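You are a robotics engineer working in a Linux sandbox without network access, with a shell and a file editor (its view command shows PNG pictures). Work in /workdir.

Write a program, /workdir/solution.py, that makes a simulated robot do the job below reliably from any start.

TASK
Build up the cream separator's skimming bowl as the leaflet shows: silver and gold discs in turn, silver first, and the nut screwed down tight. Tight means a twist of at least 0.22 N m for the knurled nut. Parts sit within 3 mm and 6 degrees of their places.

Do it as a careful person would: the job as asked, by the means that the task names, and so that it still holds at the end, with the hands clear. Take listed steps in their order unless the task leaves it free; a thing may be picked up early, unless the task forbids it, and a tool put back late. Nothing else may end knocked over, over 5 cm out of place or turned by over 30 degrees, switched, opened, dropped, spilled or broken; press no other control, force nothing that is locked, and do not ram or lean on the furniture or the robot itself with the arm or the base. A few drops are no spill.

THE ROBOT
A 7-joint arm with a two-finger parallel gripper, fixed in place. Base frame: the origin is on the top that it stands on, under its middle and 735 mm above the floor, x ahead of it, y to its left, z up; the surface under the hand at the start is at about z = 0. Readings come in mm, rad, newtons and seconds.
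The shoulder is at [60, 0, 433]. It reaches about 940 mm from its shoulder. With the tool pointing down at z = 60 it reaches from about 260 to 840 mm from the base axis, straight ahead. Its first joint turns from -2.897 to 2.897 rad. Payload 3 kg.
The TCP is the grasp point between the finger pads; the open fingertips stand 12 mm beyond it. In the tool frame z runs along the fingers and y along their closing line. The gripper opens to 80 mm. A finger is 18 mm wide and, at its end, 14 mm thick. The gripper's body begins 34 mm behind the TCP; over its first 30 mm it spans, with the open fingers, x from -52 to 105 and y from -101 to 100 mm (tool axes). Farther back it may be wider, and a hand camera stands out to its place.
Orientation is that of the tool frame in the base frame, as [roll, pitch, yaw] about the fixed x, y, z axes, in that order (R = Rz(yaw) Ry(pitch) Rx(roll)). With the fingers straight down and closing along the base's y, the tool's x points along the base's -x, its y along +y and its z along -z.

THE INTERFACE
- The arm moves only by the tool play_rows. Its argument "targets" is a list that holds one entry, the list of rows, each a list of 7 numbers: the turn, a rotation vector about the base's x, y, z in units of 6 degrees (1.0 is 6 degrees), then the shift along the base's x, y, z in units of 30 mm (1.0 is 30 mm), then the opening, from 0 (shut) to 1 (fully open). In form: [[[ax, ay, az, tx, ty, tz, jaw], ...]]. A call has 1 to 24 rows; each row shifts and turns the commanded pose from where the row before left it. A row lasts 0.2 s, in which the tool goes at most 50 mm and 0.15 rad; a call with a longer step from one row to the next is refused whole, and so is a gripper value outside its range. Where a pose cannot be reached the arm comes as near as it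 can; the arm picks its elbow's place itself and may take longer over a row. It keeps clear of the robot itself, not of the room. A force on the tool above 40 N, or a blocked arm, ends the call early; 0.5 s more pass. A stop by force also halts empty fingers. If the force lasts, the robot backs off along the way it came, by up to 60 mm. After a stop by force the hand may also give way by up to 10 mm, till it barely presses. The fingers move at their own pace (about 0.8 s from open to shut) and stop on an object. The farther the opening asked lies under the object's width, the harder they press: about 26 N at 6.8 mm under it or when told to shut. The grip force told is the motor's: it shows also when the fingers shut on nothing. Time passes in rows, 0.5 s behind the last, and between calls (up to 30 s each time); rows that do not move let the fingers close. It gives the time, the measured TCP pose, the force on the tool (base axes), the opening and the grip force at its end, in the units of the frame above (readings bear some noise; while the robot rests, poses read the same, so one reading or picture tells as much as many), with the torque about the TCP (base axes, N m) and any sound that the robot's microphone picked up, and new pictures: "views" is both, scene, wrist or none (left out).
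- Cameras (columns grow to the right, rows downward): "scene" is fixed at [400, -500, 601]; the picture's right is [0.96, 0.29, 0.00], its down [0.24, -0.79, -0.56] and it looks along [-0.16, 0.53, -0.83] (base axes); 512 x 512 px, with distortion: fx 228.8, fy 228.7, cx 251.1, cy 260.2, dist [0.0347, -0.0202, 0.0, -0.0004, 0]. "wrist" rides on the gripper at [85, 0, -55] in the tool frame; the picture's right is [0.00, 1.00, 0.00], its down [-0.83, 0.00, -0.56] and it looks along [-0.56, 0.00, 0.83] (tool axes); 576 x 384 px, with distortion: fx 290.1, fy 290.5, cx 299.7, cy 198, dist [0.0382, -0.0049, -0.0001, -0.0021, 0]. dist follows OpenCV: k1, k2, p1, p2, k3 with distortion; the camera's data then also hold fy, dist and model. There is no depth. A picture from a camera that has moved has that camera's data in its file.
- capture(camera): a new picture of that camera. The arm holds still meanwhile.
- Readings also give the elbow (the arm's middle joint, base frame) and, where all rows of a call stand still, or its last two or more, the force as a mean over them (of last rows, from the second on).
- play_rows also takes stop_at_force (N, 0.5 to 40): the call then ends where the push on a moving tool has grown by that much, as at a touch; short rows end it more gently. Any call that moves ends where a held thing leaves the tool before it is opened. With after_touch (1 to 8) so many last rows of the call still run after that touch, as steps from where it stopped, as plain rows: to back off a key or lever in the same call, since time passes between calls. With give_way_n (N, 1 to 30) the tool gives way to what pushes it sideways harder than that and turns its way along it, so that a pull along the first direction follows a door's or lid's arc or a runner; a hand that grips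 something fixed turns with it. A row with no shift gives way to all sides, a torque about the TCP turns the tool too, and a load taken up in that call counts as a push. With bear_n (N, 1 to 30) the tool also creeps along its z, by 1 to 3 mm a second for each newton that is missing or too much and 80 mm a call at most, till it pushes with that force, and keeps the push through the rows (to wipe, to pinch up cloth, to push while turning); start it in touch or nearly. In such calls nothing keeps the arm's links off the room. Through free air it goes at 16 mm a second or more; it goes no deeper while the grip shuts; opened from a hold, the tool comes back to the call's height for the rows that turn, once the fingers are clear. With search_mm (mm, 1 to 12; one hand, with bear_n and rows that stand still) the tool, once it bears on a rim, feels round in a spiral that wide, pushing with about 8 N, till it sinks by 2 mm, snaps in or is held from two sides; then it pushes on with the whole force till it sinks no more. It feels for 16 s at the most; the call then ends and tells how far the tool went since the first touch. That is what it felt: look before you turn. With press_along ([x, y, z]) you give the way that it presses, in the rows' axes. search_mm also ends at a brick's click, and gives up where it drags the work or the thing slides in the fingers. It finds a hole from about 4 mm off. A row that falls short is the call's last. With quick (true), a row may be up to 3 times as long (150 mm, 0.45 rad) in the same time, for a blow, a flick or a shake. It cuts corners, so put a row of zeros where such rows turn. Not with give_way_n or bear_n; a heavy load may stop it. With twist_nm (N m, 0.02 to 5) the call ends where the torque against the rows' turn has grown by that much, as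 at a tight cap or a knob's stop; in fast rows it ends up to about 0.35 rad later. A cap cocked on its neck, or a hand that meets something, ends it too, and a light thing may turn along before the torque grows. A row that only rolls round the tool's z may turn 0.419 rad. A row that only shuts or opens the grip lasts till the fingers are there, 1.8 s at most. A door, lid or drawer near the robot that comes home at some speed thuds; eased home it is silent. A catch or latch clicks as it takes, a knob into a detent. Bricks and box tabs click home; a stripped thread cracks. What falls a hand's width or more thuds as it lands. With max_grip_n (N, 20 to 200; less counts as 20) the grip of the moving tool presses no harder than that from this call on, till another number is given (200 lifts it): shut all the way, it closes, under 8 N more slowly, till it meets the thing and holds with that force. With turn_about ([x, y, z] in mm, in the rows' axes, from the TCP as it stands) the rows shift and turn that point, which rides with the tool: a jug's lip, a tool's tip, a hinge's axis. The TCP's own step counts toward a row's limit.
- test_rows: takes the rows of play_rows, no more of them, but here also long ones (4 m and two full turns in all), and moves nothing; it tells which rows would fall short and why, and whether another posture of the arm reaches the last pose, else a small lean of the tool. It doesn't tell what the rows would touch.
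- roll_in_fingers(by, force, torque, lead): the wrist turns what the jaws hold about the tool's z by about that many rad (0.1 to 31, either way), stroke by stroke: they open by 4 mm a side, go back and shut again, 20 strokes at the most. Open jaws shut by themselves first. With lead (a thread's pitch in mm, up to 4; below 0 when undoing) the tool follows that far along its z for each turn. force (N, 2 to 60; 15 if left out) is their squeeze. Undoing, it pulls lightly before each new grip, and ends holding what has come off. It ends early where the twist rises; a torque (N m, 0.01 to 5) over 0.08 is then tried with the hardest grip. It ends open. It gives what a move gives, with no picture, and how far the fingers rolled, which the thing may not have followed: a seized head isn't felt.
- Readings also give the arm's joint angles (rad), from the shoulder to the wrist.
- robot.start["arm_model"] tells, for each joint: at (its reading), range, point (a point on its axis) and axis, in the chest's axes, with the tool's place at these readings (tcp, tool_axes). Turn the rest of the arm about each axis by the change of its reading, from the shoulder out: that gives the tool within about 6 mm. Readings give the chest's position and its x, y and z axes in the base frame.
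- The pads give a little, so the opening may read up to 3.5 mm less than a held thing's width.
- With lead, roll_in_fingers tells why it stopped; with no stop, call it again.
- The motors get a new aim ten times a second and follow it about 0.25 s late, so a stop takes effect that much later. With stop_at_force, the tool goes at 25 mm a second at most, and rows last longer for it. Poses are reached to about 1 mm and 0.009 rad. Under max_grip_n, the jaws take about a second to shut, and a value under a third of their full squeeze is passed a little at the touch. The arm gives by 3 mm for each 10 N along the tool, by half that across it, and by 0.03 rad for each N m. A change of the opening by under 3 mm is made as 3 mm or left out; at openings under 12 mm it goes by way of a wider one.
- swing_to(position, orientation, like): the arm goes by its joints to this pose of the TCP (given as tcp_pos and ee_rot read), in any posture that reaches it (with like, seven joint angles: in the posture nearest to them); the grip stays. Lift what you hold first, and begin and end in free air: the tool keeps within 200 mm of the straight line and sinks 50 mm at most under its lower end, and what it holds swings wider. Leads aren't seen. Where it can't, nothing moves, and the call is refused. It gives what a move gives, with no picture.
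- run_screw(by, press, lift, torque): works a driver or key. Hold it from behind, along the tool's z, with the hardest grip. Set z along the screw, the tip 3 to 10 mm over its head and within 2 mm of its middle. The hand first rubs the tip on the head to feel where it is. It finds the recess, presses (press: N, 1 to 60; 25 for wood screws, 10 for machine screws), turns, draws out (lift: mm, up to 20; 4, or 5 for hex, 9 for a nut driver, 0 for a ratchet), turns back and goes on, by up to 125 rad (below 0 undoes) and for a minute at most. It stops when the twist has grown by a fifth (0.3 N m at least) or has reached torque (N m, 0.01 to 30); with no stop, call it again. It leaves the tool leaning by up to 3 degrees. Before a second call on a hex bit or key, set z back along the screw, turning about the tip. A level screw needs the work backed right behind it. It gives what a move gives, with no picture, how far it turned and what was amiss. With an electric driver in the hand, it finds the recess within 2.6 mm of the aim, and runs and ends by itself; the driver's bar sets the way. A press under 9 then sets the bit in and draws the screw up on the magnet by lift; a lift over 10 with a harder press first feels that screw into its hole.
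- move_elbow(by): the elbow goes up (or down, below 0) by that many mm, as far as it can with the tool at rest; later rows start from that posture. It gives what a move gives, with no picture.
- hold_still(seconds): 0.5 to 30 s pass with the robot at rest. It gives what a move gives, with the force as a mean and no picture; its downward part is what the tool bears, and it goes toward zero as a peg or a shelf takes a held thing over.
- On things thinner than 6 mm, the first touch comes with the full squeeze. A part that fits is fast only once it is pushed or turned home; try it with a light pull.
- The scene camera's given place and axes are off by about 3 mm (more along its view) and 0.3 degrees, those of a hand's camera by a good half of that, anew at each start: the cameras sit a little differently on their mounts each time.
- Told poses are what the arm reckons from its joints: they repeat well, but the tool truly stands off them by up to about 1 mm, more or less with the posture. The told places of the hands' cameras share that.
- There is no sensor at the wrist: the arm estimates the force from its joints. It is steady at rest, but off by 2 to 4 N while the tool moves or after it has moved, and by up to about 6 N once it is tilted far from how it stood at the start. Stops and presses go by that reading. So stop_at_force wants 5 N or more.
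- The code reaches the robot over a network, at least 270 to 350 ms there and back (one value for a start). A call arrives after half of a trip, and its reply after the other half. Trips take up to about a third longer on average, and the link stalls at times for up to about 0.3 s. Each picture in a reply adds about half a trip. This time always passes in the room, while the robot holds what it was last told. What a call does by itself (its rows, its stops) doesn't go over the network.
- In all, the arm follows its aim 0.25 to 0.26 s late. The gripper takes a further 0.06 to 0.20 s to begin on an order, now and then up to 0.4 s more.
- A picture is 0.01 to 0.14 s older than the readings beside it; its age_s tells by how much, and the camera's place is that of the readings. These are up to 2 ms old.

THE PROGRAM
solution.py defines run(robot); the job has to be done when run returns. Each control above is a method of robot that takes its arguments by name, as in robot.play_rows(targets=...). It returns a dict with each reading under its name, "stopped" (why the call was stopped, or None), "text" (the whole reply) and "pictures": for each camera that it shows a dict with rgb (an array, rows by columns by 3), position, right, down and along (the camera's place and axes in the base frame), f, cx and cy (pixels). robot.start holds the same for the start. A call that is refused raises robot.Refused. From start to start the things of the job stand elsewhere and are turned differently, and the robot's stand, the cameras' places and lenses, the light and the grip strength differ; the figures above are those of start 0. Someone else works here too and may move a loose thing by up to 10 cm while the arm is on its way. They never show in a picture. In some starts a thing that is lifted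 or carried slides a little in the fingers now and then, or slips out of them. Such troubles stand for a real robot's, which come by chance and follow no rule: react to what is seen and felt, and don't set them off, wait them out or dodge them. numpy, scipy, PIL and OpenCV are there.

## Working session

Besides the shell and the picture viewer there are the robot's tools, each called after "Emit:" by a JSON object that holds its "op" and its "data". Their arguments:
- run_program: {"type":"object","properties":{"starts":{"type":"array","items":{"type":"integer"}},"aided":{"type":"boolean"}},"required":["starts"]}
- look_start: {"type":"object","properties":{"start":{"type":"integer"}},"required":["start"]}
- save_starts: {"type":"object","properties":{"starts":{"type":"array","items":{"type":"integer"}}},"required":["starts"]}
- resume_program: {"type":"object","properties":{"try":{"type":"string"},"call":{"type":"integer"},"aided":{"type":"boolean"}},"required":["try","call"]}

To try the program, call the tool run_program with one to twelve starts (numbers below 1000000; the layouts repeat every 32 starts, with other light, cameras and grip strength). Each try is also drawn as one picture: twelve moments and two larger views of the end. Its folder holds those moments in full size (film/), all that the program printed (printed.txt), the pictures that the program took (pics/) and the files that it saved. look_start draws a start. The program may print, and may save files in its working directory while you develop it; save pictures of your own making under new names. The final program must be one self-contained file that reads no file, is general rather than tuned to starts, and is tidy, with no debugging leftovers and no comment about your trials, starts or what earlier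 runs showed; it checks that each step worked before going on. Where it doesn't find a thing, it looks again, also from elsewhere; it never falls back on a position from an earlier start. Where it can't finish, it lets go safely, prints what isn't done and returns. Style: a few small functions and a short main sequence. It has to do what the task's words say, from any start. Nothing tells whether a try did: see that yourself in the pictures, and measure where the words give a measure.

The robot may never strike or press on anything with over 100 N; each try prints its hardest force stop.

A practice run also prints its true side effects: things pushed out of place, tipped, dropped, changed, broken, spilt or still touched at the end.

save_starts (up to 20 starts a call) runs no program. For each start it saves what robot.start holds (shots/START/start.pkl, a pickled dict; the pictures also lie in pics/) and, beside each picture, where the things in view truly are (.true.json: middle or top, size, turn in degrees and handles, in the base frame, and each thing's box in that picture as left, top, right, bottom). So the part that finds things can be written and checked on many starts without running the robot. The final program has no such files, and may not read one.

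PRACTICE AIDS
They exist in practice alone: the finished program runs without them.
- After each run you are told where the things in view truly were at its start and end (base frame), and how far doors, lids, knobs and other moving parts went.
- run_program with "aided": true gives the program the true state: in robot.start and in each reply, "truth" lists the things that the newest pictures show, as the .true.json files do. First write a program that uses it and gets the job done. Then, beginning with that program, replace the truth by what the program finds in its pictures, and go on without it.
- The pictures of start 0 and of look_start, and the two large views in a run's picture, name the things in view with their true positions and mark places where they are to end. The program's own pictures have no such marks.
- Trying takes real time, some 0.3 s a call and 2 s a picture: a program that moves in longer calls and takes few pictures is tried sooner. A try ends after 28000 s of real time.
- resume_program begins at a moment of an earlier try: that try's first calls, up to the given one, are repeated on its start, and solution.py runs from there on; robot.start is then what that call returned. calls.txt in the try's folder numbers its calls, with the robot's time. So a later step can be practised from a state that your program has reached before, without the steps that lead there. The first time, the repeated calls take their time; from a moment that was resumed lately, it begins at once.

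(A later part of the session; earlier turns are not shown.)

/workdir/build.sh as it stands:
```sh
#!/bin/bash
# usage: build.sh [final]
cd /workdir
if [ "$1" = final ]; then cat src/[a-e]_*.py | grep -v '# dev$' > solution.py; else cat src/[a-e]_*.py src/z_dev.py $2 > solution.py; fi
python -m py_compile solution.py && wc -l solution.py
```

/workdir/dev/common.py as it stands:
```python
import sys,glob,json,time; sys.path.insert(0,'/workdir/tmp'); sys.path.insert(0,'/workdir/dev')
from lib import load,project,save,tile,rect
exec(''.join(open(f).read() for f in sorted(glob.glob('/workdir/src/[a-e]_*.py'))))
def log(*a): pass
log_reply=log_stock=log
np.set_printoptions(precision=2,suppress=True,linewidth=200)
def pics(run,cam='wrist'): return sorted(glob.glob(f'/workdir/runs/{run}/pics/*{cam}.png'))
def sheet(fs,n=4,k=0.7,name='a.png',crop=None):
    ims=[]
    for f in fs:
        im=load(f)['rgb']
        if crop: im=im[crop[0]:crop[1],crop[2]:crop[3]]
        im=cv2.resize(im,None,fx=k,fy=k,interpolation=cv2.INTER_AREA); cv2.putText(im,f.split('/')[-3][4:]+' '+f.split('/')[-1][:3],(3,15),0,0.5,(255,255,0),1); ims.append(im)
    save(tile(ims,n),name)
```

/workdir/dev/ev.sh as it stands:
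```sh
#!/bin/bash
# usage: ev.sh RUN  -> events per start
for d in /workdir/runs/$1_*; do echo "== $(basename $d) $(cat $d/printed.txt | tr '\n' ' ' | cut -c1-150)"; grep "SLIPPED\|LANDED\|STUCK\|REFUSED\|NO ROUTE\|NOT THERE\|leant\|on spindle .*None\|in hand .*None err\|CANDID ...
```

```bash
cd /workdir && dev/ev.sh 048 170 | grep -v "start235" | awk 'NR<=22'; echo; grep "LEVEL\|SLIPPED\|RESULT\|LANDED" runs/048_start235/log.txt | tail -14 | cut -c1-150
```

```text
== 048_start234 Stopped: a distributor is not to be found, or cannot be stood up. Not done: distributor, silver disc, gold disc, silver disc, gold disc, silver disc, 
88 SLIPPED (test) distributor at [218.1, 477.7, 204.5] F[0.3, 3.2, -0.5] w36.4  
89 LANDED (((172.00 471.00 32.00) 149 (-13.00 78.00)))
106 CANDIDATE distributor [182.35 470.26 40.0] 0.42 (([174.18 736.62 74.0] 0.33))
125 FALLEN distributor [183.35 481.26 16.64] 105 108 0.09 None
125 ASKEW distributor [232.35 504.45 76.48] 36 270 0.39 (bowl bottom (230.00 480.00 66.00) 0 (8.00 124.00))
143 CANDIDATE distributor [181.78 466.87 40.0] 0.45 ()
162 FALLEN distributor [183.78 482.87 16.64] 105 108 0.07 None
162 ASKEW distributor [231.78 505.34 79.82] 48 270 0.38 (bowl bottom (230.00 480.00 66.00) 0 (8.00 124.00))
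182 CANDIDATE distributor [140.66 376.86 52.0] 0.04 (([446.8 451.4 74.0] 0.38) ([211.89 430.25 74.0] 0.35))
200 FALLEN distributor [184.89 468.25 16.64] 105 276 0.18 None
200 ASKEW distributor [252.41 450.75 90.45] 48 210 0.30 (bowl bottom (230.00 480.00 66.00) 0 (8.00 124.00))
217 CANDIDATE distributor [405.77 506.43 28.64] 0.20 (([479.61 647.69 74.0] 0.36))
222 CANDIDATE distributor [195.38 439.23 16.64] 0.20 (([177.89 482.22 74.0] 0.35))
242 FALLEN distributor [213.89 488.22 16.64] 105 20 0.09 None
242 ASKEW distributor [227.89 505.64 78.55] 36 270 0.41 (bowl bottom (230.00 480.00 66.00) 0 (8.00 124.00))
262 CANDIDATE distributor [183.23 517.91 16.64] 0.11 (([202.19 472.01 74.0] 0.39))
280 FALLEN distributor [179.19 487.01 16.64] 105 120 0.15 None
280 ASKEW distributor [224.13 517.07 70.91] 48 330 0.40 None
299 CANDIDATE distributor [407.12 429.79 16.64] 0.06 (([275.11 454.9 74.0] 0.33))
319 FALLEN distributor [194.11 480.9 16.64] 105 20 0.21 None
319 ASKEW distributor [220.4 443.53 54.83] 12 30 0.29 None

983 LEVEL at [328.9, 478.9, 133.9] F[-1.4, -2.3, 4.7] w24.6 stopped in row 4: the force on the tool changed by as much as was asked 
992 LEVEL at [329.7, 479.8, 126.5] F[0.8, 1.3, 0.1] w25.6  
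1123 RESULT ok gold disc
1144 SLIPPED (test) top disc at [335.3, 490.5, 178.6] F[0.9, 1.6, -1.5] w44.1  
1145 LANDED (((332.00 485.00 115.00) 51 (80.00 151.00)))
1152 LEVEL at [329.5, 481.3, 145.5] F[1.1, 1.3, -0.9] w26.0 stopped in row 8: the force on the tool changed by as much as was asked 
1158 LEVEL at [329.5, 480.6, 138.1] F[0.2, 2.1, -0.4] w27.3 stopped in row 8: the force on the tool changed by as much as was asked 
1165 LEVEL at [329.6, 480.3, 138.1] F[1.3, 2.5, -0.2] w27.3 stopped in row 8: the force on the tool changed by as much as was asked 
1173 LEVEL at [329.4, 480.5, 150.3] F[1.3, 1.6, 0.1] w27.3 stopped in row 7: the force on the tool changed by as much as was asked 
1179 LEVEL at [329.4, 480.4, 137.5] F[0.5, 0.8, 0.7] w27.5 stopped in row 8: the force on the tool changed by as much as was asked 
1186 LEVEL at [329.8, 480.7, 137.4] F[0.2, 0.5, -0.4] w27.5 stopped in row 8: the force on the tool changed by as much as was asked 
1192 LEVEL at [330.2, 480.2, 137.6] F[1.0, 1.0, 0.7] w27.5 stopped in row 8: the force on the tool changed by as much as was asked 
1201 LEVEL at [330.1, 480.9, 137.0] F[2.6, 1.4, 0.5] w27.5 stopped in row 4: the force on the tool changed by as much as was asked 
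1207 LEVEL at [329.7, 480.0, 137.4] F[0.5, 1.6, -0.5] w27.7 stopped in row 8: the force on the tool changed by as much as was asked 
```

```bash
cd /workdir && grep -v "^[0-9]* \. " runs/048_start234/log.txt | sed -n '/SLIPPED/,$p' | head -50 | cut -c1-190; cat dev/near.py
```

```text
88 SLIPPED (test) distributor at [218.1, 477.7, 204.5] F[0.3, 3.2, -0.5] w36.4  
89 LANDED (((172.00 471.00 32.00) 149 (-13.00 78.00)))
89 plan [229.15 479.3 0.0] (0 0 170) h 285.00 gap 46.88 spare 0.68 n 87
92 on spindle distributor ([0.43 -0.74 0.0] 0.28 -0.19) (bowl bottom (230.00 480.00 66.00) 0 (8.00 124.00))
92 plan [229.15 479.3 0.0] (0 0 170) h 180.00 gap 46.88 spare 0.68 n 87
97 on spindle distributor ([-0.91 -0.12 3.0] 0.24 0.41) (bowl bottom (230.00 480.00 66.00) 0 (8.00 124.00))
97 plan [229.15 479.3 0.0] (0 0 170) h 322.50 gap 46.88 spare 0.68 n 87
103 on spindle distributor ([0.11 -0.58 13.5] 0.25 -0.38) (bowl bottom (230.00 480.00 66.00) 0 (8.00 124.00))
103 plan [228.9 479.7 0.0] (25 54 300) h 0.00 gap 147.60 spare 0.62 n 172
106 CANDIDATE distributor [182.35 470.26 40.0] 0.42 (([174.18 736.62 74.0] 0.33))
106 plan [182.35 470.26 0.0] (0 0 170) h 150.00 gap 40.48 spare 0.24 n 263
115 plan [182.35 470.26 0.0] (0 0 170) h 255.00 gap 33.67 spare 0.60 n 263
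120 plan [182.35 470.26 0.0] (0 0 170) h 7.50 gap 58.40 spare 0.60 n 263
125 FALLEN distributor [183.35 481.26 16.64] 105 108 0.09 None
125 ASKEW distributor [232.35 504.45 76.48] 36 270 0.39 (bowl bottom (230.00 480.00 66.00) 0 (8.00 124.00))
125 plan [229.15 479.3 0.0] (25 54 300) h 30.00 gap 112.93 spare 0.42 n 172
143 CANDIDATE distributor [181.78 466.87 40.0] 0.45 ()
143 plan [181.78 466.87 0.0] (0 0 170) h 150.00 gap 39.24 spare 0.24 n 263
152 plan [181.78 466.87 0.0] (0 0 170) h 255.00 gap 34.41 spare 0.59 n 263
157 plan [181.78 466.87 0.0] (0 0 170) h 7.50 gap 57.20 spare 0.59 n 263
162 FALLEN distributor [183.78 482.87 16.64] 105 108 0.07 None
162 ASKEW distributor [231.78 505.34 79.82] 48 270 0.38 (bowl bottom (230.00 480.00 66.00) 0 (8.00 124.00))
162 plan [228.7 199.3 0.0] (25 54 300) h 270.00 gap 111.42 spare 0.31 n 107
182 CANDIDATE distributor [140.66 376.86 52.0] 0.04 (([446.8 451.4 74.0] 0.38) ([211.89 430.25 74.0] 0.35))
182 plan [211.89 430.25 0.0] (0 0 170) h 150.00 gap 33.00 spare 0.32 n 262
190 plan [211.89 430.25 0.0] (0 0 170) h 247.50 gap 60.94 spare 0.50 n 262
194 plan [211.89 430.25 0.0] (0 0 170) h 0.00 gap 33.14 spare 0.50 n 262
200 FALLEN distributor [184.89 468.25 16.64] 105 276 0.18 None
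200 ASKEW distributor [252.41 450.75 90.45] 48 210 0.30 (bowl bottom (230.00 480.00 66.00) 0 (8.00 124.00))
200 plan [229.59 759.3 0.0] (25 54 300) h 60.00 gap 201.61 spare 0.99 n 84
217 CANDIDATE distributor [405.77 506.43 28.64] 0.20 (([479.61 647.69 74.0] 0.36))
217 plan [39.46 679.6 0.0] (25 54 300) h 60.00 gap 115.93 spare 0.92 n 131
222 CANDIDATE distributor [195.38 439.23 16.64] 0.20 (([177.89 482.22 74.0] 0.35))
222 plan [177.89 482.22 0.0] (0 0 170) h 157.50 gap 52.11 spare 0.35 n 260
232 plan [177.89 482.22 0.0] (0 0 170) h 255.00 gap 33.00 spare 0.64 n 260
237 plan [177.89 482.22 0.0] (0 0 170) h 7.50 gap 56.58 spare 0.64 n 260
242 FALLEN distributor [213.89 488.22 16.64] 105 20 0.09 None
242 ASKEW distributor [227.89 505.64 78.55] 36 270 0.41 (bowl bottom (230.00 480.00 66.00) 0 (8.00 124.00))
242 plan [38.83 279.6 0.0] (25 54 300) h 285.00 gap 71.85 spare 0.44 n 88
262 CANDIDATE distributor [183.23 517.91 16.64] 0.11 (([202.19 472.01 74.0] 0.39))
262 plan [202.19 472.01 0.0] (0 0 170) h 150.00 gap 38.14 spare 0.28 n 261
270 plan [202.19 472.01 0.0] (0 0 170) h 255.00 gap 35.50 spare 0.62 n 261
275 plan [202.19 472.01 0.0] (0 0 170) h 0.00 gap 46.40 spare 0.62 n 261
280 FALLEN distributor [179.19 487.01 16.64] 105 120 0.15 None
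280 ASKEW distributor [224.13 517.07 70.91] 48 330 0.40 None
280 plan [418.83 279.0 0.0] (25 54 300) h 345.00 gap 90.16 spare 0.33 n 157
299 CANDIDATE distributor [407.12 429.79 16.64] 0.06 (([275.11 454.9 74.0] 0.33))
299 plan [275.11 454.9 0.0] (0 0 170) h 142.50 gap 57.58 spare 0.29 n 259
309 plan [275.11 454.9 0.0] (0 0 170) h 247.50 gap 33.00 spare 0.66 n 259
314 plan [275.11 454.9 0.0] (0 0 170) h 352.50 gap 51.78 spare 0.66 n 259
# usage: near.py run:first:last:x:y:z[:n] ...  crops of wrist pictures (by call number) round a point, nearest first
from common import *
ims=[]
for a in sys.argv[1:]:
    run,c0,c1,x,y,z,*n=a.split(':'); c=np.array([x,y,z],float); got=[]
    for f in pics(run):
        k=int(f.split('/')[-1].split('_')[0])
        if int(c0)<=k<=int(c1):
            v=View(load(f)); u,w=v.pixels(c)
            if 40<u<536 and 30<w<280: got.append((np.linalg.norm(v.position-c),k,v))
    got.sort(key=lambda g:g[0]); n=int(n[0]) if n else 3
    for d,k,v in got[::max(1,len(got)//(2*n))][:n]:
        u,w=v.pixels(c); s=85*290/d
        im=cv2.warpAffine(v.picture['rgb'],np.array([[150/s,0,150-u*150/s],[0,150/s,150-w*150/s]]),(300,300))
        cv2.putText(im,f'{run[9:]} {k}',(3,15),0,0.5,(255,255,0),1); ims.append(im)
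save(tile(ims,4),'a.png')
```

```bash
cd /workdir && cp -r src bak/src_048 && cp bak/src_046/e_task.py src/e_task.py && diff -r src bak/src_046; ./build.sh final && awk 'length>120{print FILENAME": "FNR": "length}' solution.py; grep -n "log\|truth\|open(\|# dev\|print(" solution.py; python -m pyflakes solution.py 2>&1 | head; python - <<'EOF'
import ast,re,collections
s=open('/workdir/solution.py').read(); t=ast.parse(s)
words=collections.Counter(re.findall(r'[A-Za-z_]\w*',s))
names=set()
for n in ast.walk(t):
    if isinstance(n,(ast.FunctionDef,ast.ClassDef)): names.add(n.name)
    if isinstance(n,ast.Name) and isinstance(n.ctx,ast.Store): names.add(n.id)
    if isinstance(n,ast.Attribute) and isinstance(n.ctx,ast.Store): names.add(n.attr)
    if isinstance(n,ast.alias): names.add(n.asname or n.name)
    if isinstance(n,ast.arg): names.add(n.arg)
print('once:',[n for n in names if words[n]<2])
# locals stored but never loaded
for f in ast.walk(t):
    if isinstance(f,ast.FunctionDef):
        st={n.id for n in ast.walk(f) if isinstance(n,ast.Name) and isinstance(n.ctx,ast.Store)}|{a.arg for a in f.args.args}
        ld={n.id for n in ast.walk(f) if isinstance(n,ast.Name) and isinstance(n.ctx,ast.Load)}
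        if st-ld-{'_','self'}: print(f.name,st-ld-{'_','self'})
print(sorted(((f.end_lineno-f.lineno+1,f.name) for f in ast.walk(t) if isinstance(f,ast.FunctionDef)),reverse=True)[:8])
EOF
```

```text
diff -r src/d_bench.py bak/src_046/d_bench.py
162,164c162,164
<         failures = sum(np.abs(high - joints).max(1) < 0.25 for joints in self.dead_ends)
<         cost += 3 * failures
<         cost[(spare < 0.02) | (gap < 2.5) | (np.abs(slant) > 0.65) | (failures > 3)] = np.inf
---
>         for joints in self.dead_ends:
>             cost += 3 * (np.abs(high - joints).max(1) < 0.25)
>         cost[(spare < 0.02) | (gap < 2.5) | (np.abs(slant) > 0.65)] = np.inf
1095 solution.py
1092:        print("The bowl is built up and its nut is tight.")
1094:        print(f"Stopped: {trouble}. Not done:", ", ".join([kind.name for kind, _ in todo] + ["tightening"]))
python3.13: No module named pyflakes
once: ['run']
shade {'g'}
[(24, 'fit_ring'), (23, 'turn_over'), (22, 'plan'), (20, 'pick_up'), (20, 'inverse'), (19, 'survey'), (18, 'search'), (17, 'stand_up')]
```

```bash
cd /workdir && cp solution.py keep/final2.py && cp -r src bak/src_final2 && md5sum solution.py
```

```text
379a85aa25d7e686ff98d11370aacebb  solution.py
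```

Emit:
{"op": "run_program", "data": {"starts": [2000,2001,2002,2003,2004,2005,2006,2007,2008,2009,2010,2011]}}

```text
start 2000: the program ran to its end; ended at 736 s after 276 calls; force stops 0; side effects: none; picture: runs/049_start2000/film.png
truly, at the start (base frame, mm): milk distributor middle [392.0, 376.0, 32.0], turned 112.0 degrees; silver disc middle [235.0, 675.0, 36.0], turned -90.0 degrees; silver disc middle [325.0, 675.0, 36.0], turned -90.0 degrees; silver disc middle [235.0, 585.0, 36.0], turned -90.0 degrees; silver disc middle [325.0, 585.0, 36.0], turned -90.0 degrees; gold disc middle [235.0, 175.0, 36.0], turned -90.0 degrees; gold disc middle [325.0, 175.0, 36.0], turned -90.0 degrees; gold disc middle [235.0, 85.0, 36.0], turned -90.0 degrees; gold disc middle [325.0, 85.0, 36.0], turned -90.0 degrees; top disc middle [67.0, 516.0, 16.0], turned 92.0 degrees; bowl hood middle [137.0, 422.0, 38.0], turned -109.0 degrees; knurled nut middle [232.0, 284.0, 9.0], turned -34.0 degrees; bowl bottom middle [280.0, 380.0, 66.0], turned -90.0 degrees; skimming bowl leaflet middle [572.0, 355.0, 133.0], turned -92.0 degrees
truly, at the end (base frame, mm): bowl hood middle [280.0, 379.0, 70.0], turned -136.0 degrees; knurled nut middle [280.0, 380.0, 117.0], turned -44.0 degrees; bowl bottom middle [280.0, 380.0, 66.0], turned -91.0 degrees; skimming bowl leaflet middle [572.0, 355.0, 133.0], turned -92.0 degrees
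The bowl is built up and its nut is tight.

start 2001: the program ran to its end; ended at 724 s after 275 calls; force stops 0; side effects: none; picture: runs/049_start2001/film.png
truly, at the start (base frame, mm): milk distributor middle [444.0, 442.0, 32.0], turned 175.0 degrees; silver disc middle [285.0, 775.0, 36.0], turned -90.0 degrees; silver disc middle [375.0, 775.0, 36.0], turned -90.0 degrees; silver disc middle [285.0, 685.0, 36.0], turned -90.0 degrees; silver disc middle [375.0, 685.0, 36.0], turned -90.0 degrees; gold disc middle [285.0, 275.0, 36.0], turned -90.0 degrees; gold disc middle [375.0, 275.0, 36.0], turned -90.0 degrees; gold disc middle [285.0, 185.0, 36.0], turned -90.0 degrees; gold disc middle [375.0, 185.0, 36.0], turned -90.0 degrees; top disc middle [161.0, 470.0, 16.0], turned 94.0 degrees; bowl hood middle [160.0, 639.0, 38.0], turned -130.0 degrees; knurled nut middle [456.0, 351.0, 9.0], turned 109.0 degrees; skimming bowl leaflet middle [661.0, 539.0, 133.0], turned -89.0 degrees; bowl bottom middle [330.0, 480.0, 66.0], turned -90.0 degrees
truly, at the end (base frame, mm): bowl hood middle [331.0, 480.0, 70.0], turned -153.0 degrees; knurled nut middle [330.0, 480.0, 117.0], turned 125.0 degrees; bowl bottom middle [330.0, 480.0, 66.0], turned -89.0 degrees; skimming bowl leaflet middle [661.0, 539.0, 133.0], turned -89.0 degrees
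The bowl is built up and its nut is tight.

start 2002: the program ran to its end; ended at 703 s after 273 calls; force stops 0; side effects: none; picture: runs/049_start2002/film.png
truly, at the start (base frame, mm): milk distributor middle [405.0, 228.0, 32.0], turned 5.0 degrees; silver disc middle [235.0, 625.0, 36.0], turned -90.0 degrees; silver disc middle [325.0, 625.0, 36.0], turned -90.0 degrees; silver disc middle [235.0, 535.0, 36.0], turned -90.0 degrees; silver disc middle [325.0, 535.0, 36.0], turned -90.0 degrees; gold disc middle [235.0, 125.0, 36.0], turned -90.0 degrees; gold disc middle [325.0, 125.0, 36.0], turned -90.0 degrees; gold disc middle [235.0, 35.0, 36.0], turned -90.0 degrees; gold disc middle [325.0, 35.0, 36.0], turned -90.0 degrees; top disc middle [77.0, 383.0, 16.0], turned 133.0 degrees; bowl hood middle [433.0, 556.0, 38.0], turned -176.0 degrees; knurled nut middle [334.0, 454.0, 9.0], turned -90.0 degrees; skimming bowl leaflet middle [580.0, 281.0, 133.0], turned -87.0 degrees; bowl bottom middle [280.0, 330.0, 66.0], turned -90.0 degrees
truly, at the end (base frame, mm): bowl hood middle [280.0, 330.0, 70.0], turned -180.0 degrees; knurled nut middle [280.0, 330.0, 117.0], turned -109.0 degrees; bowl bottom middle [280.0, 330.0, 66.0], turned -91.0 degrees; skimming bowl leaflet middle [580.0, 281.0, 133.0], turned -87.0 degrees
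The bowl is built up and its nut is tight.

start 2003: the program ran to its end; ended at 730 s after 275 calls; force stops 0; side effects: none; picture: runs/049_start2003/film.png
truly, at the start (base frame, mm): milk distributor middle [302.0, 585.0, 32.0], turned -22.0 degrees; silver disc middle [573.0, 665.0, 36.0], turned -135.0 degrees; silver disc middle [636.0, 601.0, 36.0], turned -135.0 degrees; silver disc middle [509.0, 601.0, 36.0], turned -135.0 degrees; silver disc middle [573.0, 538.0, 36.0], turned -135.0 degrees; gold disc middle [219.0, 311.0, 36.0], turned -135.0 degrees; gold disc middle [283.0, 248.0, 36.0], turned -135.0 degrees; gold disc middle [156.0, 248.0, 36.0], turned -135.0 degrees; gold disc middle [219.0, 184.0, 36.0], turned -135.0 degrees; top disc middle [190.0, 486.0, 16.0], turned -170.0 degrees; bowl hood middle [690.0, 431.0, 38.0], turned 82.0 degrees; knurled nut middle [232.0, 407.0, 9.0], turned 6.0 degrees
truly, at the end (base frame, mm): bowl hood middle [396.0, 424.0, 70.0], turned 96.0 degrees; knurled nut middle [396.0, 424.0, 117.0], turned -18.0 degrees; bowl bottom middle [396.0, 424.0, 66.0], turned -136.0 degrees; skimming bowl leaflet middle [553.0, 143.0, 133.0], turned -141.0 degrees
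The bowl is built up and its nut is tight.

start 2004: the program ran to its end; ended at 748 s after 281 calls; force stops 0; side effects: none; picture: runs/049_start2004/film.png
truly, at the start (base frame, mm): milk distributor middle [149.0, 399.0, 32.0], turned -101.0 degrees; silver disc middle [235.0, 725.0, 36.0], turned -90.0 degrees; silver disc middle [325.0, 725.0, 36.0], turned -90.0 degrees; silver disc middle [235.0, 635.0, 36.0], turned -90.0 degrees; silver disc middle [325.0, 635.0, 36.0], turned -90.0 degrees; gold disc middle [235.0, 225.0, 36.0], turned -90.0 degrees; gold disc middle [325.0, 225.0, 36.0], turned -90.0 degrees; gold disc middle [235.0, 135.0, 36.0], turned -90.0 degrees; gold disc middle [325.0, 135.0, 36.0], turned -90.0 degrees; top disc middle [389.0, 310.0, 16.0], turned 118.0 degrees; bowl hood middle [484.0, 715.0, 38.0], turned 89.0 degrees; knurled nut middle [287.0, 544.0, 9.0], turned -24.0 degrees; bowl bottom middle [280.0, 430.0, 66.0], turned -90.0 degrees; skimming bowl leaflet middle [597.0, 398.0, 133.0], turned -92.0 degrees
truly, at the end (base frame, mm): bowl hood middle [281.0, 430.0, 70.0], turned -25.0 degrees; knurled nut middle [280.0, 430.0, 117.0], turned -40.0 degrees; bowl bottom middle [280.0, 430.0, 66.0], turned -91.0 degrees; skimming bowl leaflet middle [597.0, 398.0, 133.0], turned -92.0 degrees
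The bowl is built up and its nut is tight.

start 2005: the program ran to its end; ended at 742 s after 277 calls; force stops 0; side effects: none; picture: runs/049_start2005/film.png
truly, at the start (base frame, mm): milk distributor middle [439.0, 392.0, 32.0], turned 109.0 degrees; silver disc middle [285.0, 775.0, 36.0], turned -90.0 degrees; silver disc middle [375.0, 775.0, 36.0], turned -90.0 degrees; silver disc middle [285.0, 685.0, 36.0], turned -90.0 degrees; silver disc middle [375.0, 685.0, 36.0], turned -90.0 degrees; gold disc middle [285.0, 275.0, 36.0], turned -90.0 degrees; gold disc middle [375.0, 275.0, 36.0], turned -90.0 degrees; gold disc middle [285.0, 185.0, 36.0], turned -90.0 degrees; gold disc middle [375.0, 185.0, 36.0], turned -90.0 degrees; top disc middle [220.0, 390.0, 16.0], turned -100.0 degrees; bowl hood middle [47.0, 591.0, 38.0], turned 59.0 degrees; knurled nut middle [382.0, 591.0, 9.0], turned -59.0 degrees; skimming bowl leaflet middle [618.0, 533.0, 133.0], turned -98.0 degrees
truly, at the end (base frame, mm): bowl hood middle [330.0, 480.0, 70.0], turned 28.0 degrees; knurled nut middle [330.0, 480.0, 117.0], turned -69.0 degrees; bowl bottom middle [330.0, 480.0, 66.0], turned -91.0 degrees; skimming bowl leaflet middle [618.0, 533.0, 133.0], turned -98.0 degrees
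The bowl is built up and its nut is tight.

start 2006: the program ran to its end; ended at 704 s after 275 calls; force stops 0; side effects: none; picture: runs/049_start2006/film.png
truly, at the start (base frame, mm): milk distributor middle [82.0, 714.0, 32.0], turned 2.0 degrees; silver disc middle [185.0, 725.0, 36.0], turned -90.0 degrees; silver disc middle [275.0, 725.0, 36.0], turned -90.0 degrees; silver disc middle [185.0, 635.0, 36.0], turned -90.0 degrees; silver disc middle [275.0, 635.0, 36.0], turned -90.0 degrees; gold disc middle [185.0, 225.0, 36.0], turned -90.0 degrees; gold disc middle [275.0, 225.0, 36.0], turned -90.0 degrees; gold disc middle [185.0, 135.0, 36.0], turned -90.0 degrees; gold disc middle [275.0, 135.0, 36.0], turned -90.0 degrees; top disc middle [440.0, 159.0, 16.0], turned -67.0 degrees; bowl hood middle [344.0, 357.0, 38.0], turned 132.0 degrees; knurled nut middle [151.0, 292.0, 9.0], turned -85.0 degrees; bowl bottom middle [230.0, 430.0, 66.0], turned -90.0 degrees
truly, at the end (base frame, mm): bowl hood middle [230.0, 429.0, 70.0], turned 145.0 degrees; knurled nut middle [230.0, 430.0, 117.0], turned -67.0 degrees; bowl bottom middle [230.0, 430.0, 66.0], turned -91.0 degrees; skimming bowl leaflet middle [543.0, 487.0, 133.0], turned -96.0 degrees
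The bowl is built up and its nut is tight.

start 2007: the program ran to its end; ended at 745 s after 275 calls; force stops 0; side effects: none; picture: runs/049_start2007/film.png
truly, at the start (base frame, mm): milk distributor middle [158.0, 413.0, 32.0], turned 0.0 degrees; silver disc middle [235.0, 675.0, 36.0], turned -90.0 degrees; silver disc middle [325.0, 675.0, 36.0], turned -90.0 degrees; silver disc middle [235.0, 585.0, 36.0], turned -90.0 degrees; silver disc middle [325.0, 585.0, 36.0], turned -90.0 degrees; gold disc middle [235.0, 175.0, 36.0], turned -90.0 degrees; gold disc middle [325.0, 175.0, 36.0], turned -90.0 degrees; gold disc middle [235.0, 85.0, 36.0], turned -90.0 degrees; gold disc middle [325.0, 85.0, 36.0], turned -90.0 degrees; top disc middle [271.0, 502.0, 16.0], turned -16.0 degrees; bowl hood middle [403.0, 470.0, 38.0], turned -30.0 degrees; knurled nut middle [82.0, 342.0, 9.0], turned -137.0 degrees; bowl bottom middle [280.0, 380.0, 66.0], turned -90.0 degrees
truly, at the end (base frame, mm): bowl hood middle [280.0, 380.0, 70.0], turned -23.0 degrees; knurled nut middle [280.0, 380.0, 117.0], turned -175.0 degrees; bowl bottom middle [280.0, 380.0, 66.0], turned -90.0 degrees; skimming bowl leaflet middle [606.0, 437.0, 133.0], turned -92.0 degrees
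The bowl is built up and its nut is tight.

start 2008: the program ran to its end; ended at 759 s after 289 calls; force stops 0; side effects: none; picture: runs/049_start2008/film.png
truly, at the start (base frame, mm): milk distributor middle [342.0, 221.0, 32.0], turned -146.0 degrees; silver disc middle [679.0, 347.0, 36.0], turned -135.0 degrees; silver disc middle [742.0, 283.0, 36.0], turned -135.0 degrees; silver disc middle [615.0, 283.0, 36.0], turned -135.0 degrees; silver disc middle [679.0, 219.0, 36.0], turned -135.0 degrees; gold disc middle [325.0, -7.0, 36.0], turned -135.0 degrees; gold disc middle [389.0, -71.0, 36.0], turned -135.0 degrees; gold disc middle [262.0, -71.0, 36.0], turned -135.0 degrees; gold disc middle [325.0, -134.0, 36.0], turned -135.0 degrees; top disc middle [561.0, 21.0, 16.0], turned 39.0 degrees; bowl hood middle [658.0, 81.0, 38.0], turned -145.0 degrees; knurled nut middle [470.0, -39.0, 9.0], turned -21.0 degrees; bowl bottom middle [502.0, 106.0, 66.0], turned -135.0 degrees
truly, at the end (base frame, mm): bowl hood middle [502.0, 106.0, 70.0], turned -139.0 degrees; knurled nut middle [502.0, 106.0, 117.0], turned -10.0 degrees; bowl bottom middle [502.0, 106.0, 66.0], turned -136.0 degrees; skimming bowl leaflet middle [701.0, -145.0, 133.0], turned -137.0 degrees
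The bowl is built up and its nut is tight.

start 2009: the program ran to its end; ended at 716 s after 272 calls; force stops 0; side effects: none; picture: runs/049_start2009/film.png
truly, at the start (base frame, mm): milk distributor middle [187.0, 680.0, 32.0], turned -145.0 degrees; silver disc middle [285.0, 775.0, 36.0], turned -90.0 degrees; silver disc middle [375.0, 775.0, 36.0], turned -90.0 degrees; silver disc middle [285.0, 685.0, 36.0], turned -90.0 degrees; silver disc middle [375.0, 685.0, 36.0], turned -90.0 degrees; gold disc middle [285.0, 275.0, 36.0], turned -90.0 degrees; gold disc middle [375.0, 275.0, 36.0], turned -90.0 degrees; gold disc middle [285.0, 185.0, 36.0], turned -90.0 degrees; gold disc middle [375.0, 185.0, 36.0], turned -90.0 degrees; top disc middle [174.0, 463.0, 16.0], turned -161.0 degrees; bowl hood middle [479.0, 515.0, 38.0], turned 32.0 degrees; knurled nut middle [491.0, 393.0, 9.0], turned -134.0 degrees
truly, at the end (base frame, mm): bowl hood middle [330.0, 480.0, 70.0], turned 40.0 degrees; knurled nut middle [330.0, 480.0, 117.0], turned -134.0 degrees; bowl bottom middle [330.0, 480.0, 66.0], turned -90.0 degrees; skimming bowl leaflet middle [657.0, 514.0, 133.0], turned -92.0 degrees
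The bowl is built up and its nut is tight.

start 2010: the program ran to its end; ended at 724 s after 272 calls; force stops 0; side effects: none; picture: runs/049_start2010/film.png
truly, at the start (base frame, mm): milk distributor middle [334.0, 395.0, 32.0], turned -151.0 degrees; silver disc middle [714.0, 523.0, 36.0], turned -135.0 degrees; silver disc middle [778.0, 460.0, 36.0], turned -135.0 degrees; silver disc middle [651.0, 460.0, 36.0], turned -135.0 degrees; silver disc middle [714.0, 396.0, 36.0], turned -135.0 degrees; gold disc middle [361.0, 170.0, 36.0], turned -135.0 degrees; gold disc middle [424.0, 106.0, 36.0], turned -135.0 degrees; gold disc middle [297.0, 106.0, 36.0], turned -135.0 degrees; gold disc middle [361.0, 42.0, 36.0], turned -135.0 degrees; top disc middle [504.0, 526.0, 16.0], turned -113.0 degrees; bowl hood middle [667.0, 242.0, 38.0], turned -174.0 degrees; knurled nut middle [535.0, -77.0, 9.0], turned 46.0 degrees; bowl bottom middle [537.0, 283.0, 66.0], turned -135.0 degrees
truly, at the end (base frame, mm): bowl hood middle [537.0, 282.0, 70.0], turned -168.0 degrees; knurled nut middle [537.0, 283.0, 117.0], turned 73.0 degrees; bowl bottom middle [537.0, 283.0, 66.0], turned -136.0 degrees; skimming bowl leaflet middle [793.0, 98.0, 133.0], turned -139.0 degrees
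The bowl is built up and its nut is tight.

start 2011: the program ran to its end; ended at 783 s after 284 calls; force stops 0; side effects: none; picture: runs/049_start2011/film.png
truly, at the start (base frame, mm): milk distributor middle [280.0, 519.0, 32.0], turned -1.0 degrees; silver disc middle [285.0, 425.0, 36.0], turned -90.0 degrees; silver disc middle [375.0, 425.0, 36.0], turned -90.0 degrees; silver disc middle [285.0, 335.0, 36.0], turned -90.0 degrees; silver disc middle [375.0, 335.0, 36.0], turned -90.0 degrees; gold disc middle [285.0, -75.0, 36.0], turned -90.0 degrees; gold disc middle [375.0, -75.0, 36.0], turned -90.0 degrees; gold disc middle [285.0, -165.0, 36.0], turned -90.0 degrees; gold disc middle [375.0, -165.0, 36.0], turned -90.0 degrees; top disc middle [352.0, 241.0, 16.0], turned -141.0 degrees; bowl hood middle [466.0, 132.0, 38.0], turned -19.0 degrees; knurled nut middle [445.0, -23.0, 9.0], turned 86.0 degrees; skimming bowl leaflet middle [632.0, 50.0, 133.0], turned -91.0 degrees; bowl bottom middle [330.0, 130.0, 66.0], turned -90.0 degrees
truly, at the end (base frame, mm): bowl hood middle [330.0, 130.0, 70.0], turned -73.0 degrees; knurled nut middle [330.0, 130.0, 117.0], turned 98.0 degrees; bowl bottom middle [330.0, 130.0, 66.0], turned -91.0 degrees; skimming bowl leaflet middle [632.0, 50.0, 133.0], turned -91.0 degrees
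The bowl is built up and its nut is tight.
```

```bash
cd /workdir && md5sum solution.py keep/final2.py && ls runs/049_start2008 && for d in runs/049_*; do echo "$d $(wc -l < $d/calls.txt) $(grep -c roll_in $d/calls.txt)"; done; grep roll_in runs/049_start2008/calls.txt | cut -c1-300; sed -n 1,5p runs/049_start2008/calls.txt | cut -c1-200
```

```text
379a85aa25d7e686ff98d11370aacebb  solution.py
379a85aa25d7e686ff98d11370aacebb  keep/final2.py
calls.txt
film
film.png
pics
printed.txt
solution.py
runs/049_start2000 276 3
runs/049_start2001 275 3
runs/049_start2002 273 3
runs/049_start2003 275 3
runs/049_start2004 281 3
runs/049_start2005 277 3
runs/049_start2006 275 3
runs/049_start2007 275 3
runs/049_start2008 289 3
runs/049_start2009 272 3
runs/049_start2010 272 3
runs/049_start2011 284 3
283 648.8 s roll_in_fingers
284 714.5 s roll_in_fingers
285 752.5 s roll_in_fingers
1 1.1 s play_rows
2 5.2 s swing_to
3 6.2 s play_rows
4 9.8 s swing_to
5 10.8 s play_rows
```

View /workdir/runs/049_start2008/film.png

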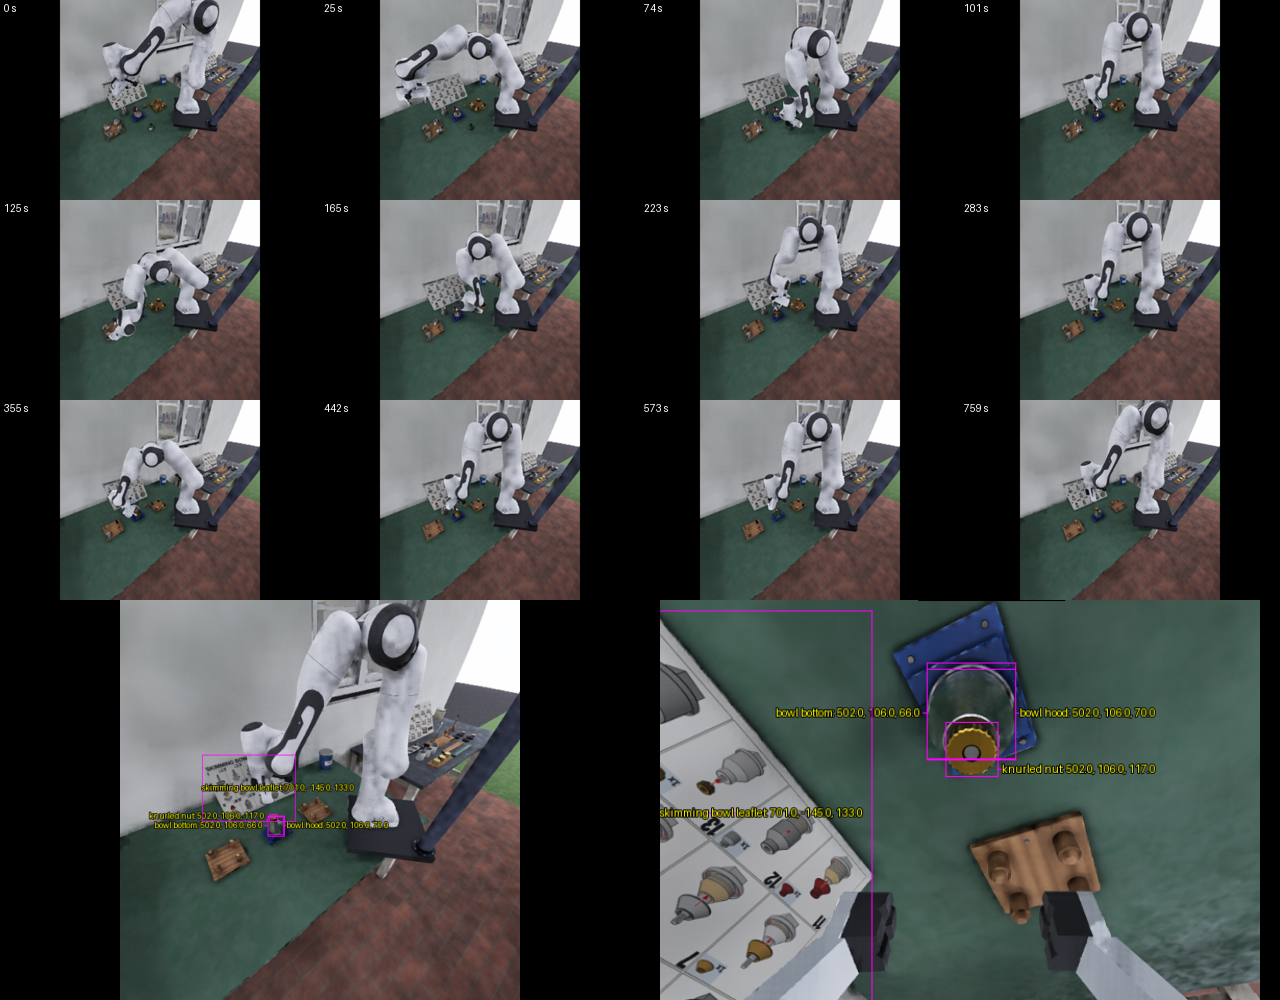

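Emit:
{"op": "run_program", "data": {"starts": [2012,2013,2014,2015,2016,2017,2018,2019,2020,2021]}}

```text
start 2012: the program ran to its end; ended at 718 s after 272 calls; force stops 0; side effects: none; picture: runs/050_start2012/film.png
truly, at the start (base frame, mm): milk distributor middle [199.0, 552.0, 32.0], turned 160.0 degrees; silver disc middle [285.0, 725.0, 36.0], turned -90.0 degrees; silver disc middle [375.0, 725.0, 36.0], turned -90.0 degrees; silver disc middle [285.0, 635.0, 36.0], turned -90.0 degrees; silver disc middle [375.0, 635.0, 36.0], turned -90.0 degrees; gold disc middle [285.0, 225.0, 36.0], turned -90.0 degrees; gold disc middle [375.0, 225.0, 36.0], turned -90.0 degrees; gold disc middle [285.0, 135.0, 36.0], turned -90.0 degrees; gold disc middle [375.0, 135.0, 36.0], turned -90.0 degrees; top disc middle [180.0, 361.0, 16.0], turned -160.0 degrees; bowl hood middle [454.0, 480.0, 38.0], turned 77.0 degrees; knurled nut middle [498.0, 100.0, 9.0], turned 154.0 degrees; bowl bottom middle [330.0, 430.0, 66.0], turned -90.0 degrees
truly, at the end (base frame, mm): bowl hood middle [330.0, 430.0, 70.0], turned 83.0 degrees; knurled nut middle [330.0, 430.0, 117.0], turned -169.0 degrees; bowl bottom middle [330.0, 430.0, 66.0], turned -91.0 degrees; skimming bowl leaflet middle [648.0, 394.0, 133.0], turned -90.0 degrees
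The bowl is built up and its nut is tight.

start 2013: the program ran to its end; ended at 711 s after 276 calls; force stops 0; side effects: none; picture: runs/050_start2013/film.png
truly, at the start (base frame, mm): milk distributor middle [143.0, 499.0, 32.0], turned -141.0 degrees; silver disc middle [235.0, 725.0, 36.0], turned -90.0 degrees; silver disc middle [325.0, 725.0, 36.0], turned -90.0 degrees; silver disc middle [235.0, 635.0, 36.0], turned -90.0 degrees; silver disc middle [325.0, 635.0, 36.0], turned -90.0 degrees; gold disc middle [235.0, 225.0, 36.0], turned -90.0 degrees; gold disc middle [325.0, 225.0, 36.0], turned -90.0 degrees; gold disc middle [235.0, 135.0, 36.0], turned -90.0 degrees; gold disc middle [325.0, 135.0, 36.0], turned -90.0 degrees; top disc middle [424.0, 433.0, 16.0], turned 160.0 degrees; bowl hood middle [446.0, 254.0, 38.0], turned -103.0 degrees; knurled nut middle [178.0, 334.0, 9.0], turned 107.0 degrees; bowl bottom middle [280.0, 430.0, 66.0], turned -90.0 degrees
truly, at the end (base frame, mm): bowl hood middle [280.0, 430.0, 70.0], turned -79.0 degrees; knurled nut middle [280.0, 430.0, 117.0], turned 91.0 degrees; bowl bottom middle [280.0, 430.0, 66.0], turned -91.0 degrees; skimming bowl leaflet middle [608.0, 509.0, 133.0], turned -91.0 degrees
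The bowl is built up and its nut is tight.

start 2014: the program ran to its end; ended at 701 s after 269 calls; force stops 0; side effects: none; picture: runs/050_start2014/film.png
truly, at the start (base frame, mm): milk distributor middle [486.0, 257.0, 32.0], turned -169.0 degrees; silver disc middle [714.0, 382.0, 36.0], turned -135.0 degrees; silver disc middle [778.0, 318.0, 36.0], turned -135.0 degrees; silver disc middle [650.0, 318.0, 36.0], turned -135.0 degrees; silver disc middle [714.0, 255.0, 36.0], turned -135.0 degrees; gold disc middle [361.0, 28.0, 36.0], turned -135.0 degrees; gold disc middle [424.0, -35.0, 36.0], turned -135.0 degrees; gold disc middle [297.0, -35.0, 36.0], turned -135.0 degrees; gold disc middle [361.0, -99.0, 36.0], turned -135.0 degrees; top disc middle [506.0, -103.0, 16.0], turned 158.0 degrees; bowl hood middle [683.0, 137.0, 38.0], turned 91.0 degrees; knurled nut middle [293.0, -177.0, 9.0], turned 104.0 degrees; bowl bottom middle [537.0, 142.0, 66.0], turned -135.0 degrees
truly, at the end (base frame, mm): bowl hood middle [537.0, 142.0, 70.0], turned 96.0 degrees; knurled nut middle [537.0, 142.0, 117.0], turned -169.0 degrees; bowl bottom middle [537.0, 142.0, 66.0], turned -136.0 degrees; skimming bowl leaflet middle [702.0, -154.0, 133.0], turned -136.0 degrees
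The bowl is built up and its nut is tight.

start 2015: the program ran to its end; ended at 711 s after 272 calls; force stops 0; side effects: none; picture: runs/050_start2015/film.png
truly, at the start (base frame, mm): milk distributor middle [415.0, 132.0, 32.0], turned 44.0 degrees; silver disc middle [785.0, 382.0, 36.0], turned -135.0 degrees; silver disc middle [848.0, 318.0, 36.0], turned -135.0 degrees; silver disc middle [721.0, 318.0, 36.0], turned -135.0 degrees; silver disc middle [785.0, 255.0, 36.0], turned -135.0 degrees; gold disc middle [431.0, 28.0, 36.0], turned -135.0 degrees; gold disc middle [495.0, -35.0, 36.0], turned -135.0 degrees; gold disc middle [368.0, -35.0, 36.0], turned -135.0 degrees; gold disc middle [431.0, -99.0, 36.0], turned -135.0 degrees; top disc middle [421.0, 231.0, 16.0], turned -43.0 degrees; bowl hood middle [709.0, 72.0, 38.0], turned 0.0 degrees; knurled nut middle [341.0, 102.0, 9.0], turned -152.0 degrees; bowl bottom middle [608.0, 142.0, 66.0], turned -135.0 degrees
truly, at the end (base frame, mm): bowl hood middle [608.0, 142.0, 70.0], turned 0.0 degrees; knurled nut middle [608.0, 142.0, 117.0], turned -178.0 degrees; bowl bottom middle [608.0, 142.0, 66.0], turned -136.0 degrees; skimming bowl leaflet middle [847.0, -46.0, 133.0], turned -138.0 degrees
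The bowl is built up and its nut is tight.

start 2016: the program ran to its end; ended at 726 s after 281 calls; force stops 0; side effects: none; picture: runs/050_start2016/film.png
truly, at the start (base frame, mm): milk distributor middle [320.0, -349.0, 32.0], turned -85.0 degrees; silver disc middle [675.0, -185.0, 36.0], turned 180.0 degrees; silver disc middle [675.0, -275.0, 36.0], turned 180.0 degrees; silver disc middle [585.0, -185.0, 36.0], turned 180.0 degrees; silver disc middle [585.0, -275.0, 36.0], turned 180.0 degrees; gold disc middle [175.0, -185.0, 36.0], turned 180.0 degrees; gold disc middle [175.0, -275.0, 36.0], turned 180.0 degrees; gold disc middle [85.0, -275.0, 36.0], turned 180.0 degrees; top disc middle [278.0, -84.0, 16.0], turned -169.0 degrees; bowl hood middle [387.0, -88.0, 38.0], turned -73.0 degrees; knurled nut middle [459.0, -330.0, 9.0], turned 55.0 degrees; skimming bowl leaflet middle [378.0, -521.0, 133.0], turned 177.0 degrees; bowl bottom middle [380.0, -230.0, 66.0], turned 180.0 degrees
truly, at the end (base frame, mm): bowl hood middle [379.0, -230.0, 70.0], turned -96.0 degrees; knurled nut middle [380.0, -230.0, 117.0], turned 53.0 degrees; bowl bottom middle [380.0, -230.0, 66.0], turned 179.0 degrees; skimming bowl leaflet middle [378.0, -521.0, 133.0], turned 177.0 degrees
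The bowl is built up and its nut is tight.

start 2017: the program ran to its end; ended at 740 s after 273 calls; force stops 0; side effects: none; picture: runs/050_start2017/film.png
truly, at the start (base frame, mm): milk distributor middle [387.0, 472.0, 32.0], turned -28.0 degrees; silver disc middle [235.0, 775.0, 36.0], turned -90.0 degrees; silver disc middle [325.0, 775.0, 36.0], turned -90.0 degrees; silver disc middle [235.0, 685.0, 36.0], turned -90.0 degrees; silver disc middle [325.0, 685.0, 36.0], turned -90.0 degrees; gold disc middle [235.0, 275.0, 36.0], turned -90.0 degrees; gold disc middle [325.0, 275.0, 36.0], turned -90.0 degrees; gold disc middle [235.0, 185.0, 36.0], turned -90.0 degrees; gold disc middle [325.0, 185.0, 36.0], turned -90.0 degrees; top disc middle [138.0, 401.0, 16.0], turned -13.0 degrees; bowl hood middle [392.0, 584.0, 38.0], turned -171.0 degrees; knurled nut middle [187.0, 113.0, 9.0], turned -36.0 degrees; skimming bowl leaflet middle [563.0, 599.0, 133.0], turned -85.0 degrees; bowl bottom middle [280.0, 480.0, 66.0], turned -90.0 degrees
truly, at the end (base frame, mm): bowl hood middle [280.0, 480.0, 70.0], turned -153.0 degrees; knurled nut middle [280.0, 480.0, 117.0], turned -108.0 degrees; bowl bottom middle [280.0, 480.0, 66.0], turned -91.0 degrees; skimming bowl leaflet middle [563.0, 599.0, 133.0], turned -85.0 degrees
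The bowl is built up and its nut is tight.

start 2018: the program ran to its end; ended at 739 s after 274 calls; force stops 0; side effects: none; picture: runs/050_start2018/film.png
truly, at the start (base frame, mm): milk distributor middle [110.0, 438.0, 32.0], turned -1.0 degrees; silver disc middle [285.0, 725.0, 36.0], turned -90.0 degrees; silver disc middle [375.0, 725.0, 36.0], turned -90.0 degrees; silver disc middle [285.0, 635.0, 36.0], turned -90.0 degrees; silver disc middle [375.0, 635.0, 36.0], turned -90.0 degrees; gold disc middle [285.0, 225.0, 36.0], turned -90.0 degrees; gold disc middle [375.0, 225.0, 36.0], turned -90.0 degrees; gold disc middle [285.0, 135.0, 36.0], turned -90.0 degrees; gold disc middle [375.0, 135.0, 36.0], turned -90.0 degrees; top disc middle [251.0, 538.0, 16.0], turned -69.0 degrees; bowl hood middle [394.0, 534.0, 38.0], turned 172.0 degrees; knurled nut middle [192.0, 370.0, 9.0], turned 126.0 degrees; skimming bowl leaflet middle [625.0, 418.0, 133.0], turned -97.0 degrees; bowl bottom middle [330.0, 430.0, 66.0], turned -90.0 degrees
truly, at the end (base frame, mm): bowl hood middle [330.0, 430.0, 70.0], turned 172.0 degrees; knurled nut middle [330.0, 430.0, 117.0], turned 107.0 degrees; bowl bottom middle [330.0, 430.0, 66.0], turned -91.0 degrees; skimming bowl leaflet middle [625.0, 418.0, 133.0], turned -97.0 degrees
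The bowl is built up and its nut is tight.

start 2019: the program ran to its end; ended at 1062 s after 385 calls; force stops 0; side effects: none; picture: runs/050_start2019/film.png
truly, at the start (base frame, mm): milk distributor middle [294.0, 653.0, 32.0], turned 2.0 degrees; silver disc middle [285.0, 525.0, 36.0], turned -90.0 degrees; silver disc middle [375.0, 525.0, 36.0], turned -90.0 degrees; silver disc middle [285.0, 435.0, 36.0], turned -90.0 degrees; silver disc middle [375.0, 435.0, 36.0], turned -90.0 degrees; gold disc middle [285.0, 25.0, 36.0], turned -90.0 degrees; gold disc middle [375.0, 25.0, 36.0], turned -90.0 degrees; gold disc middle [285.0, -65.0, 36.0], turned -90.0 degrees; gold disc middle [375.0, -65.0, 36.0], turned -90.0 degrees; top disc middle [107.0, 322.0, 16.0], turned -44.0 degrees; bowl hood middle [511.0, 458.0, 38.0], turned -169.0 degrees; knurled nut middle [488.0, 41.0, 9.0], turned -68.0 degrees; bowl bottom middle [330.0, 230.0, 66.0], turned -90.0 degrees
truly, at the end (base frame, mm): silver disc middle [330.0, 230.0, 60.0], turned -129.0 degrees; silver disc middle [330.0, 230.0, 45.0], turned -97.0 degrees; gold disc middle [330.0, 230.0, 64.0], turned -54.0 degrees; gold disc middle [330.0, 230.0, 49.0], turned -53.0 degrees; gold disc middle [330.0, 230.0, 72.0], turned -36.0 degrees; top disc middle [331.0, 230.0, 82.0], turned -82.0 degrees; bowl hood middle [655.0, 651.0, 36.0], turned 147.0 degrees; knurled nut middle [488.0, 41.0, 9.0], turned -68.0 degrees; washing soda tin middle [670.0, -370.0, 65.0], turned -90.0 degrees
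Stopped: a hood is not to be found, or cannot be stood up. Not done: hood, nut, tightening

start 2020: the program ran to its end; ended at 775 s after 292 calls; force stops 0; side effects: none; picture: runs/050_start2020/film.png
truly, at the start (base frame, mm): milk distributor middle [399.0, 358.0, 32.0], turned 106.0 degrees; silver disc middle [235.0, 625.0, 36.0], turned -90.0 degrees; silver disc middle [325.0, 625.0, 36.0], turned -90.0 degrees; silver disc middle [235.0, 535.0, 36.0], turned -90.0 degrees; silver disc middle [325.0, 535.0, 36.0], turned -90.0 degrees; gold disc middle [235.0, 125.0, 36.0], turned -90.0 degrees; gold disc middle [325.0, 125.0, 36.0], turned -90.0 degrees; gold disc middle [235.0, 35.0, 36.0], turned -90.0 degrees; gold disc middle [325.0, 35.0, 36.0], turned -90.0 degrees; top disc middle [90.0, 314.0, 16.0], turned 83.0 degrees; bowl hood middle [436.0, 665.0, 38.0], turned 137.0 degrees; knurled nut middle [327.0, 220.0, 9.0], turned 106.0 degrees; bowl bottom middle [280.0, 330.0, 66.0], turned -90.0 degrees
truly, at the end (base frame, mm): bowl hood middle [280.0, 330.0, 70.0], turned 122.0 degrees; knurled nut middle [280.0, 330.0, 117.0], turned 111.0 degrees; bowl bottom middle [280.0, 330.0, 66.0], turned -91.0 degrees; skimming bowl leaflet middle [584.0, 331.0, 133.0], turned -96.0 degrees
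The bowl is built up and its nut is tight.

start 2021: the program ran to its end; ended at 760 s after 276 calls; force stops 0; side effects: none; picture: runs/050_start2021/film.png
truly, at the start (base frame, mm): milk distributor middle [456.0, 149.0, 32.0], turned -116.0 degrees; silver disc middle [643.0, 241.0, 36.0], turned -135.0 degrees; silver disc middle [707.0, 177.0, 36.0], turned -135.0 degrees; silver disc middle [580.0, 177.0, 36.0], turned -135.0 degrees; silver disc middle [643.0, 113.0, 36.0], turned -135.0 degrees; gold disc middle [290.0, -113.0, 36.0], turned -135.0 degrees; gold disc middle [354.0, -177.0, 36.0], turned -135.0 degrees; gold disc middle [226.0, -177.0, 36.0], turned -135.0 degrees; gold disc middle [290.0, -240.0, 36.0], turned -135.0 degrees; top disc middle [285.0, 65.0, 16.0], turned -55.0 degrees; bowl hood middle [623.0, -18.0, 38.0], turned 111.0 degrees; knurled nut middle [126.0, -188.0, 9.0], turned -96.0 degrees; bowl bottom middle [467.0, 0.0, 66.0], turned -135.0 degrees
truly, at the end (base frame, mm): bowl hood middle [467.0, 0.0, 70.0], turned 111.0 degrees; knurled nut middle [467.0, 0.0, 117.0], turned -38.0 degrees; bowl bottom middle [467.0, 0.0, 66.0], turned -136.0 degrees; skimming bowl leaflet middle [696.0, -213.0, 133.0], turned -137.0 degrees
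The bowl is built up and its nut is tight.
```

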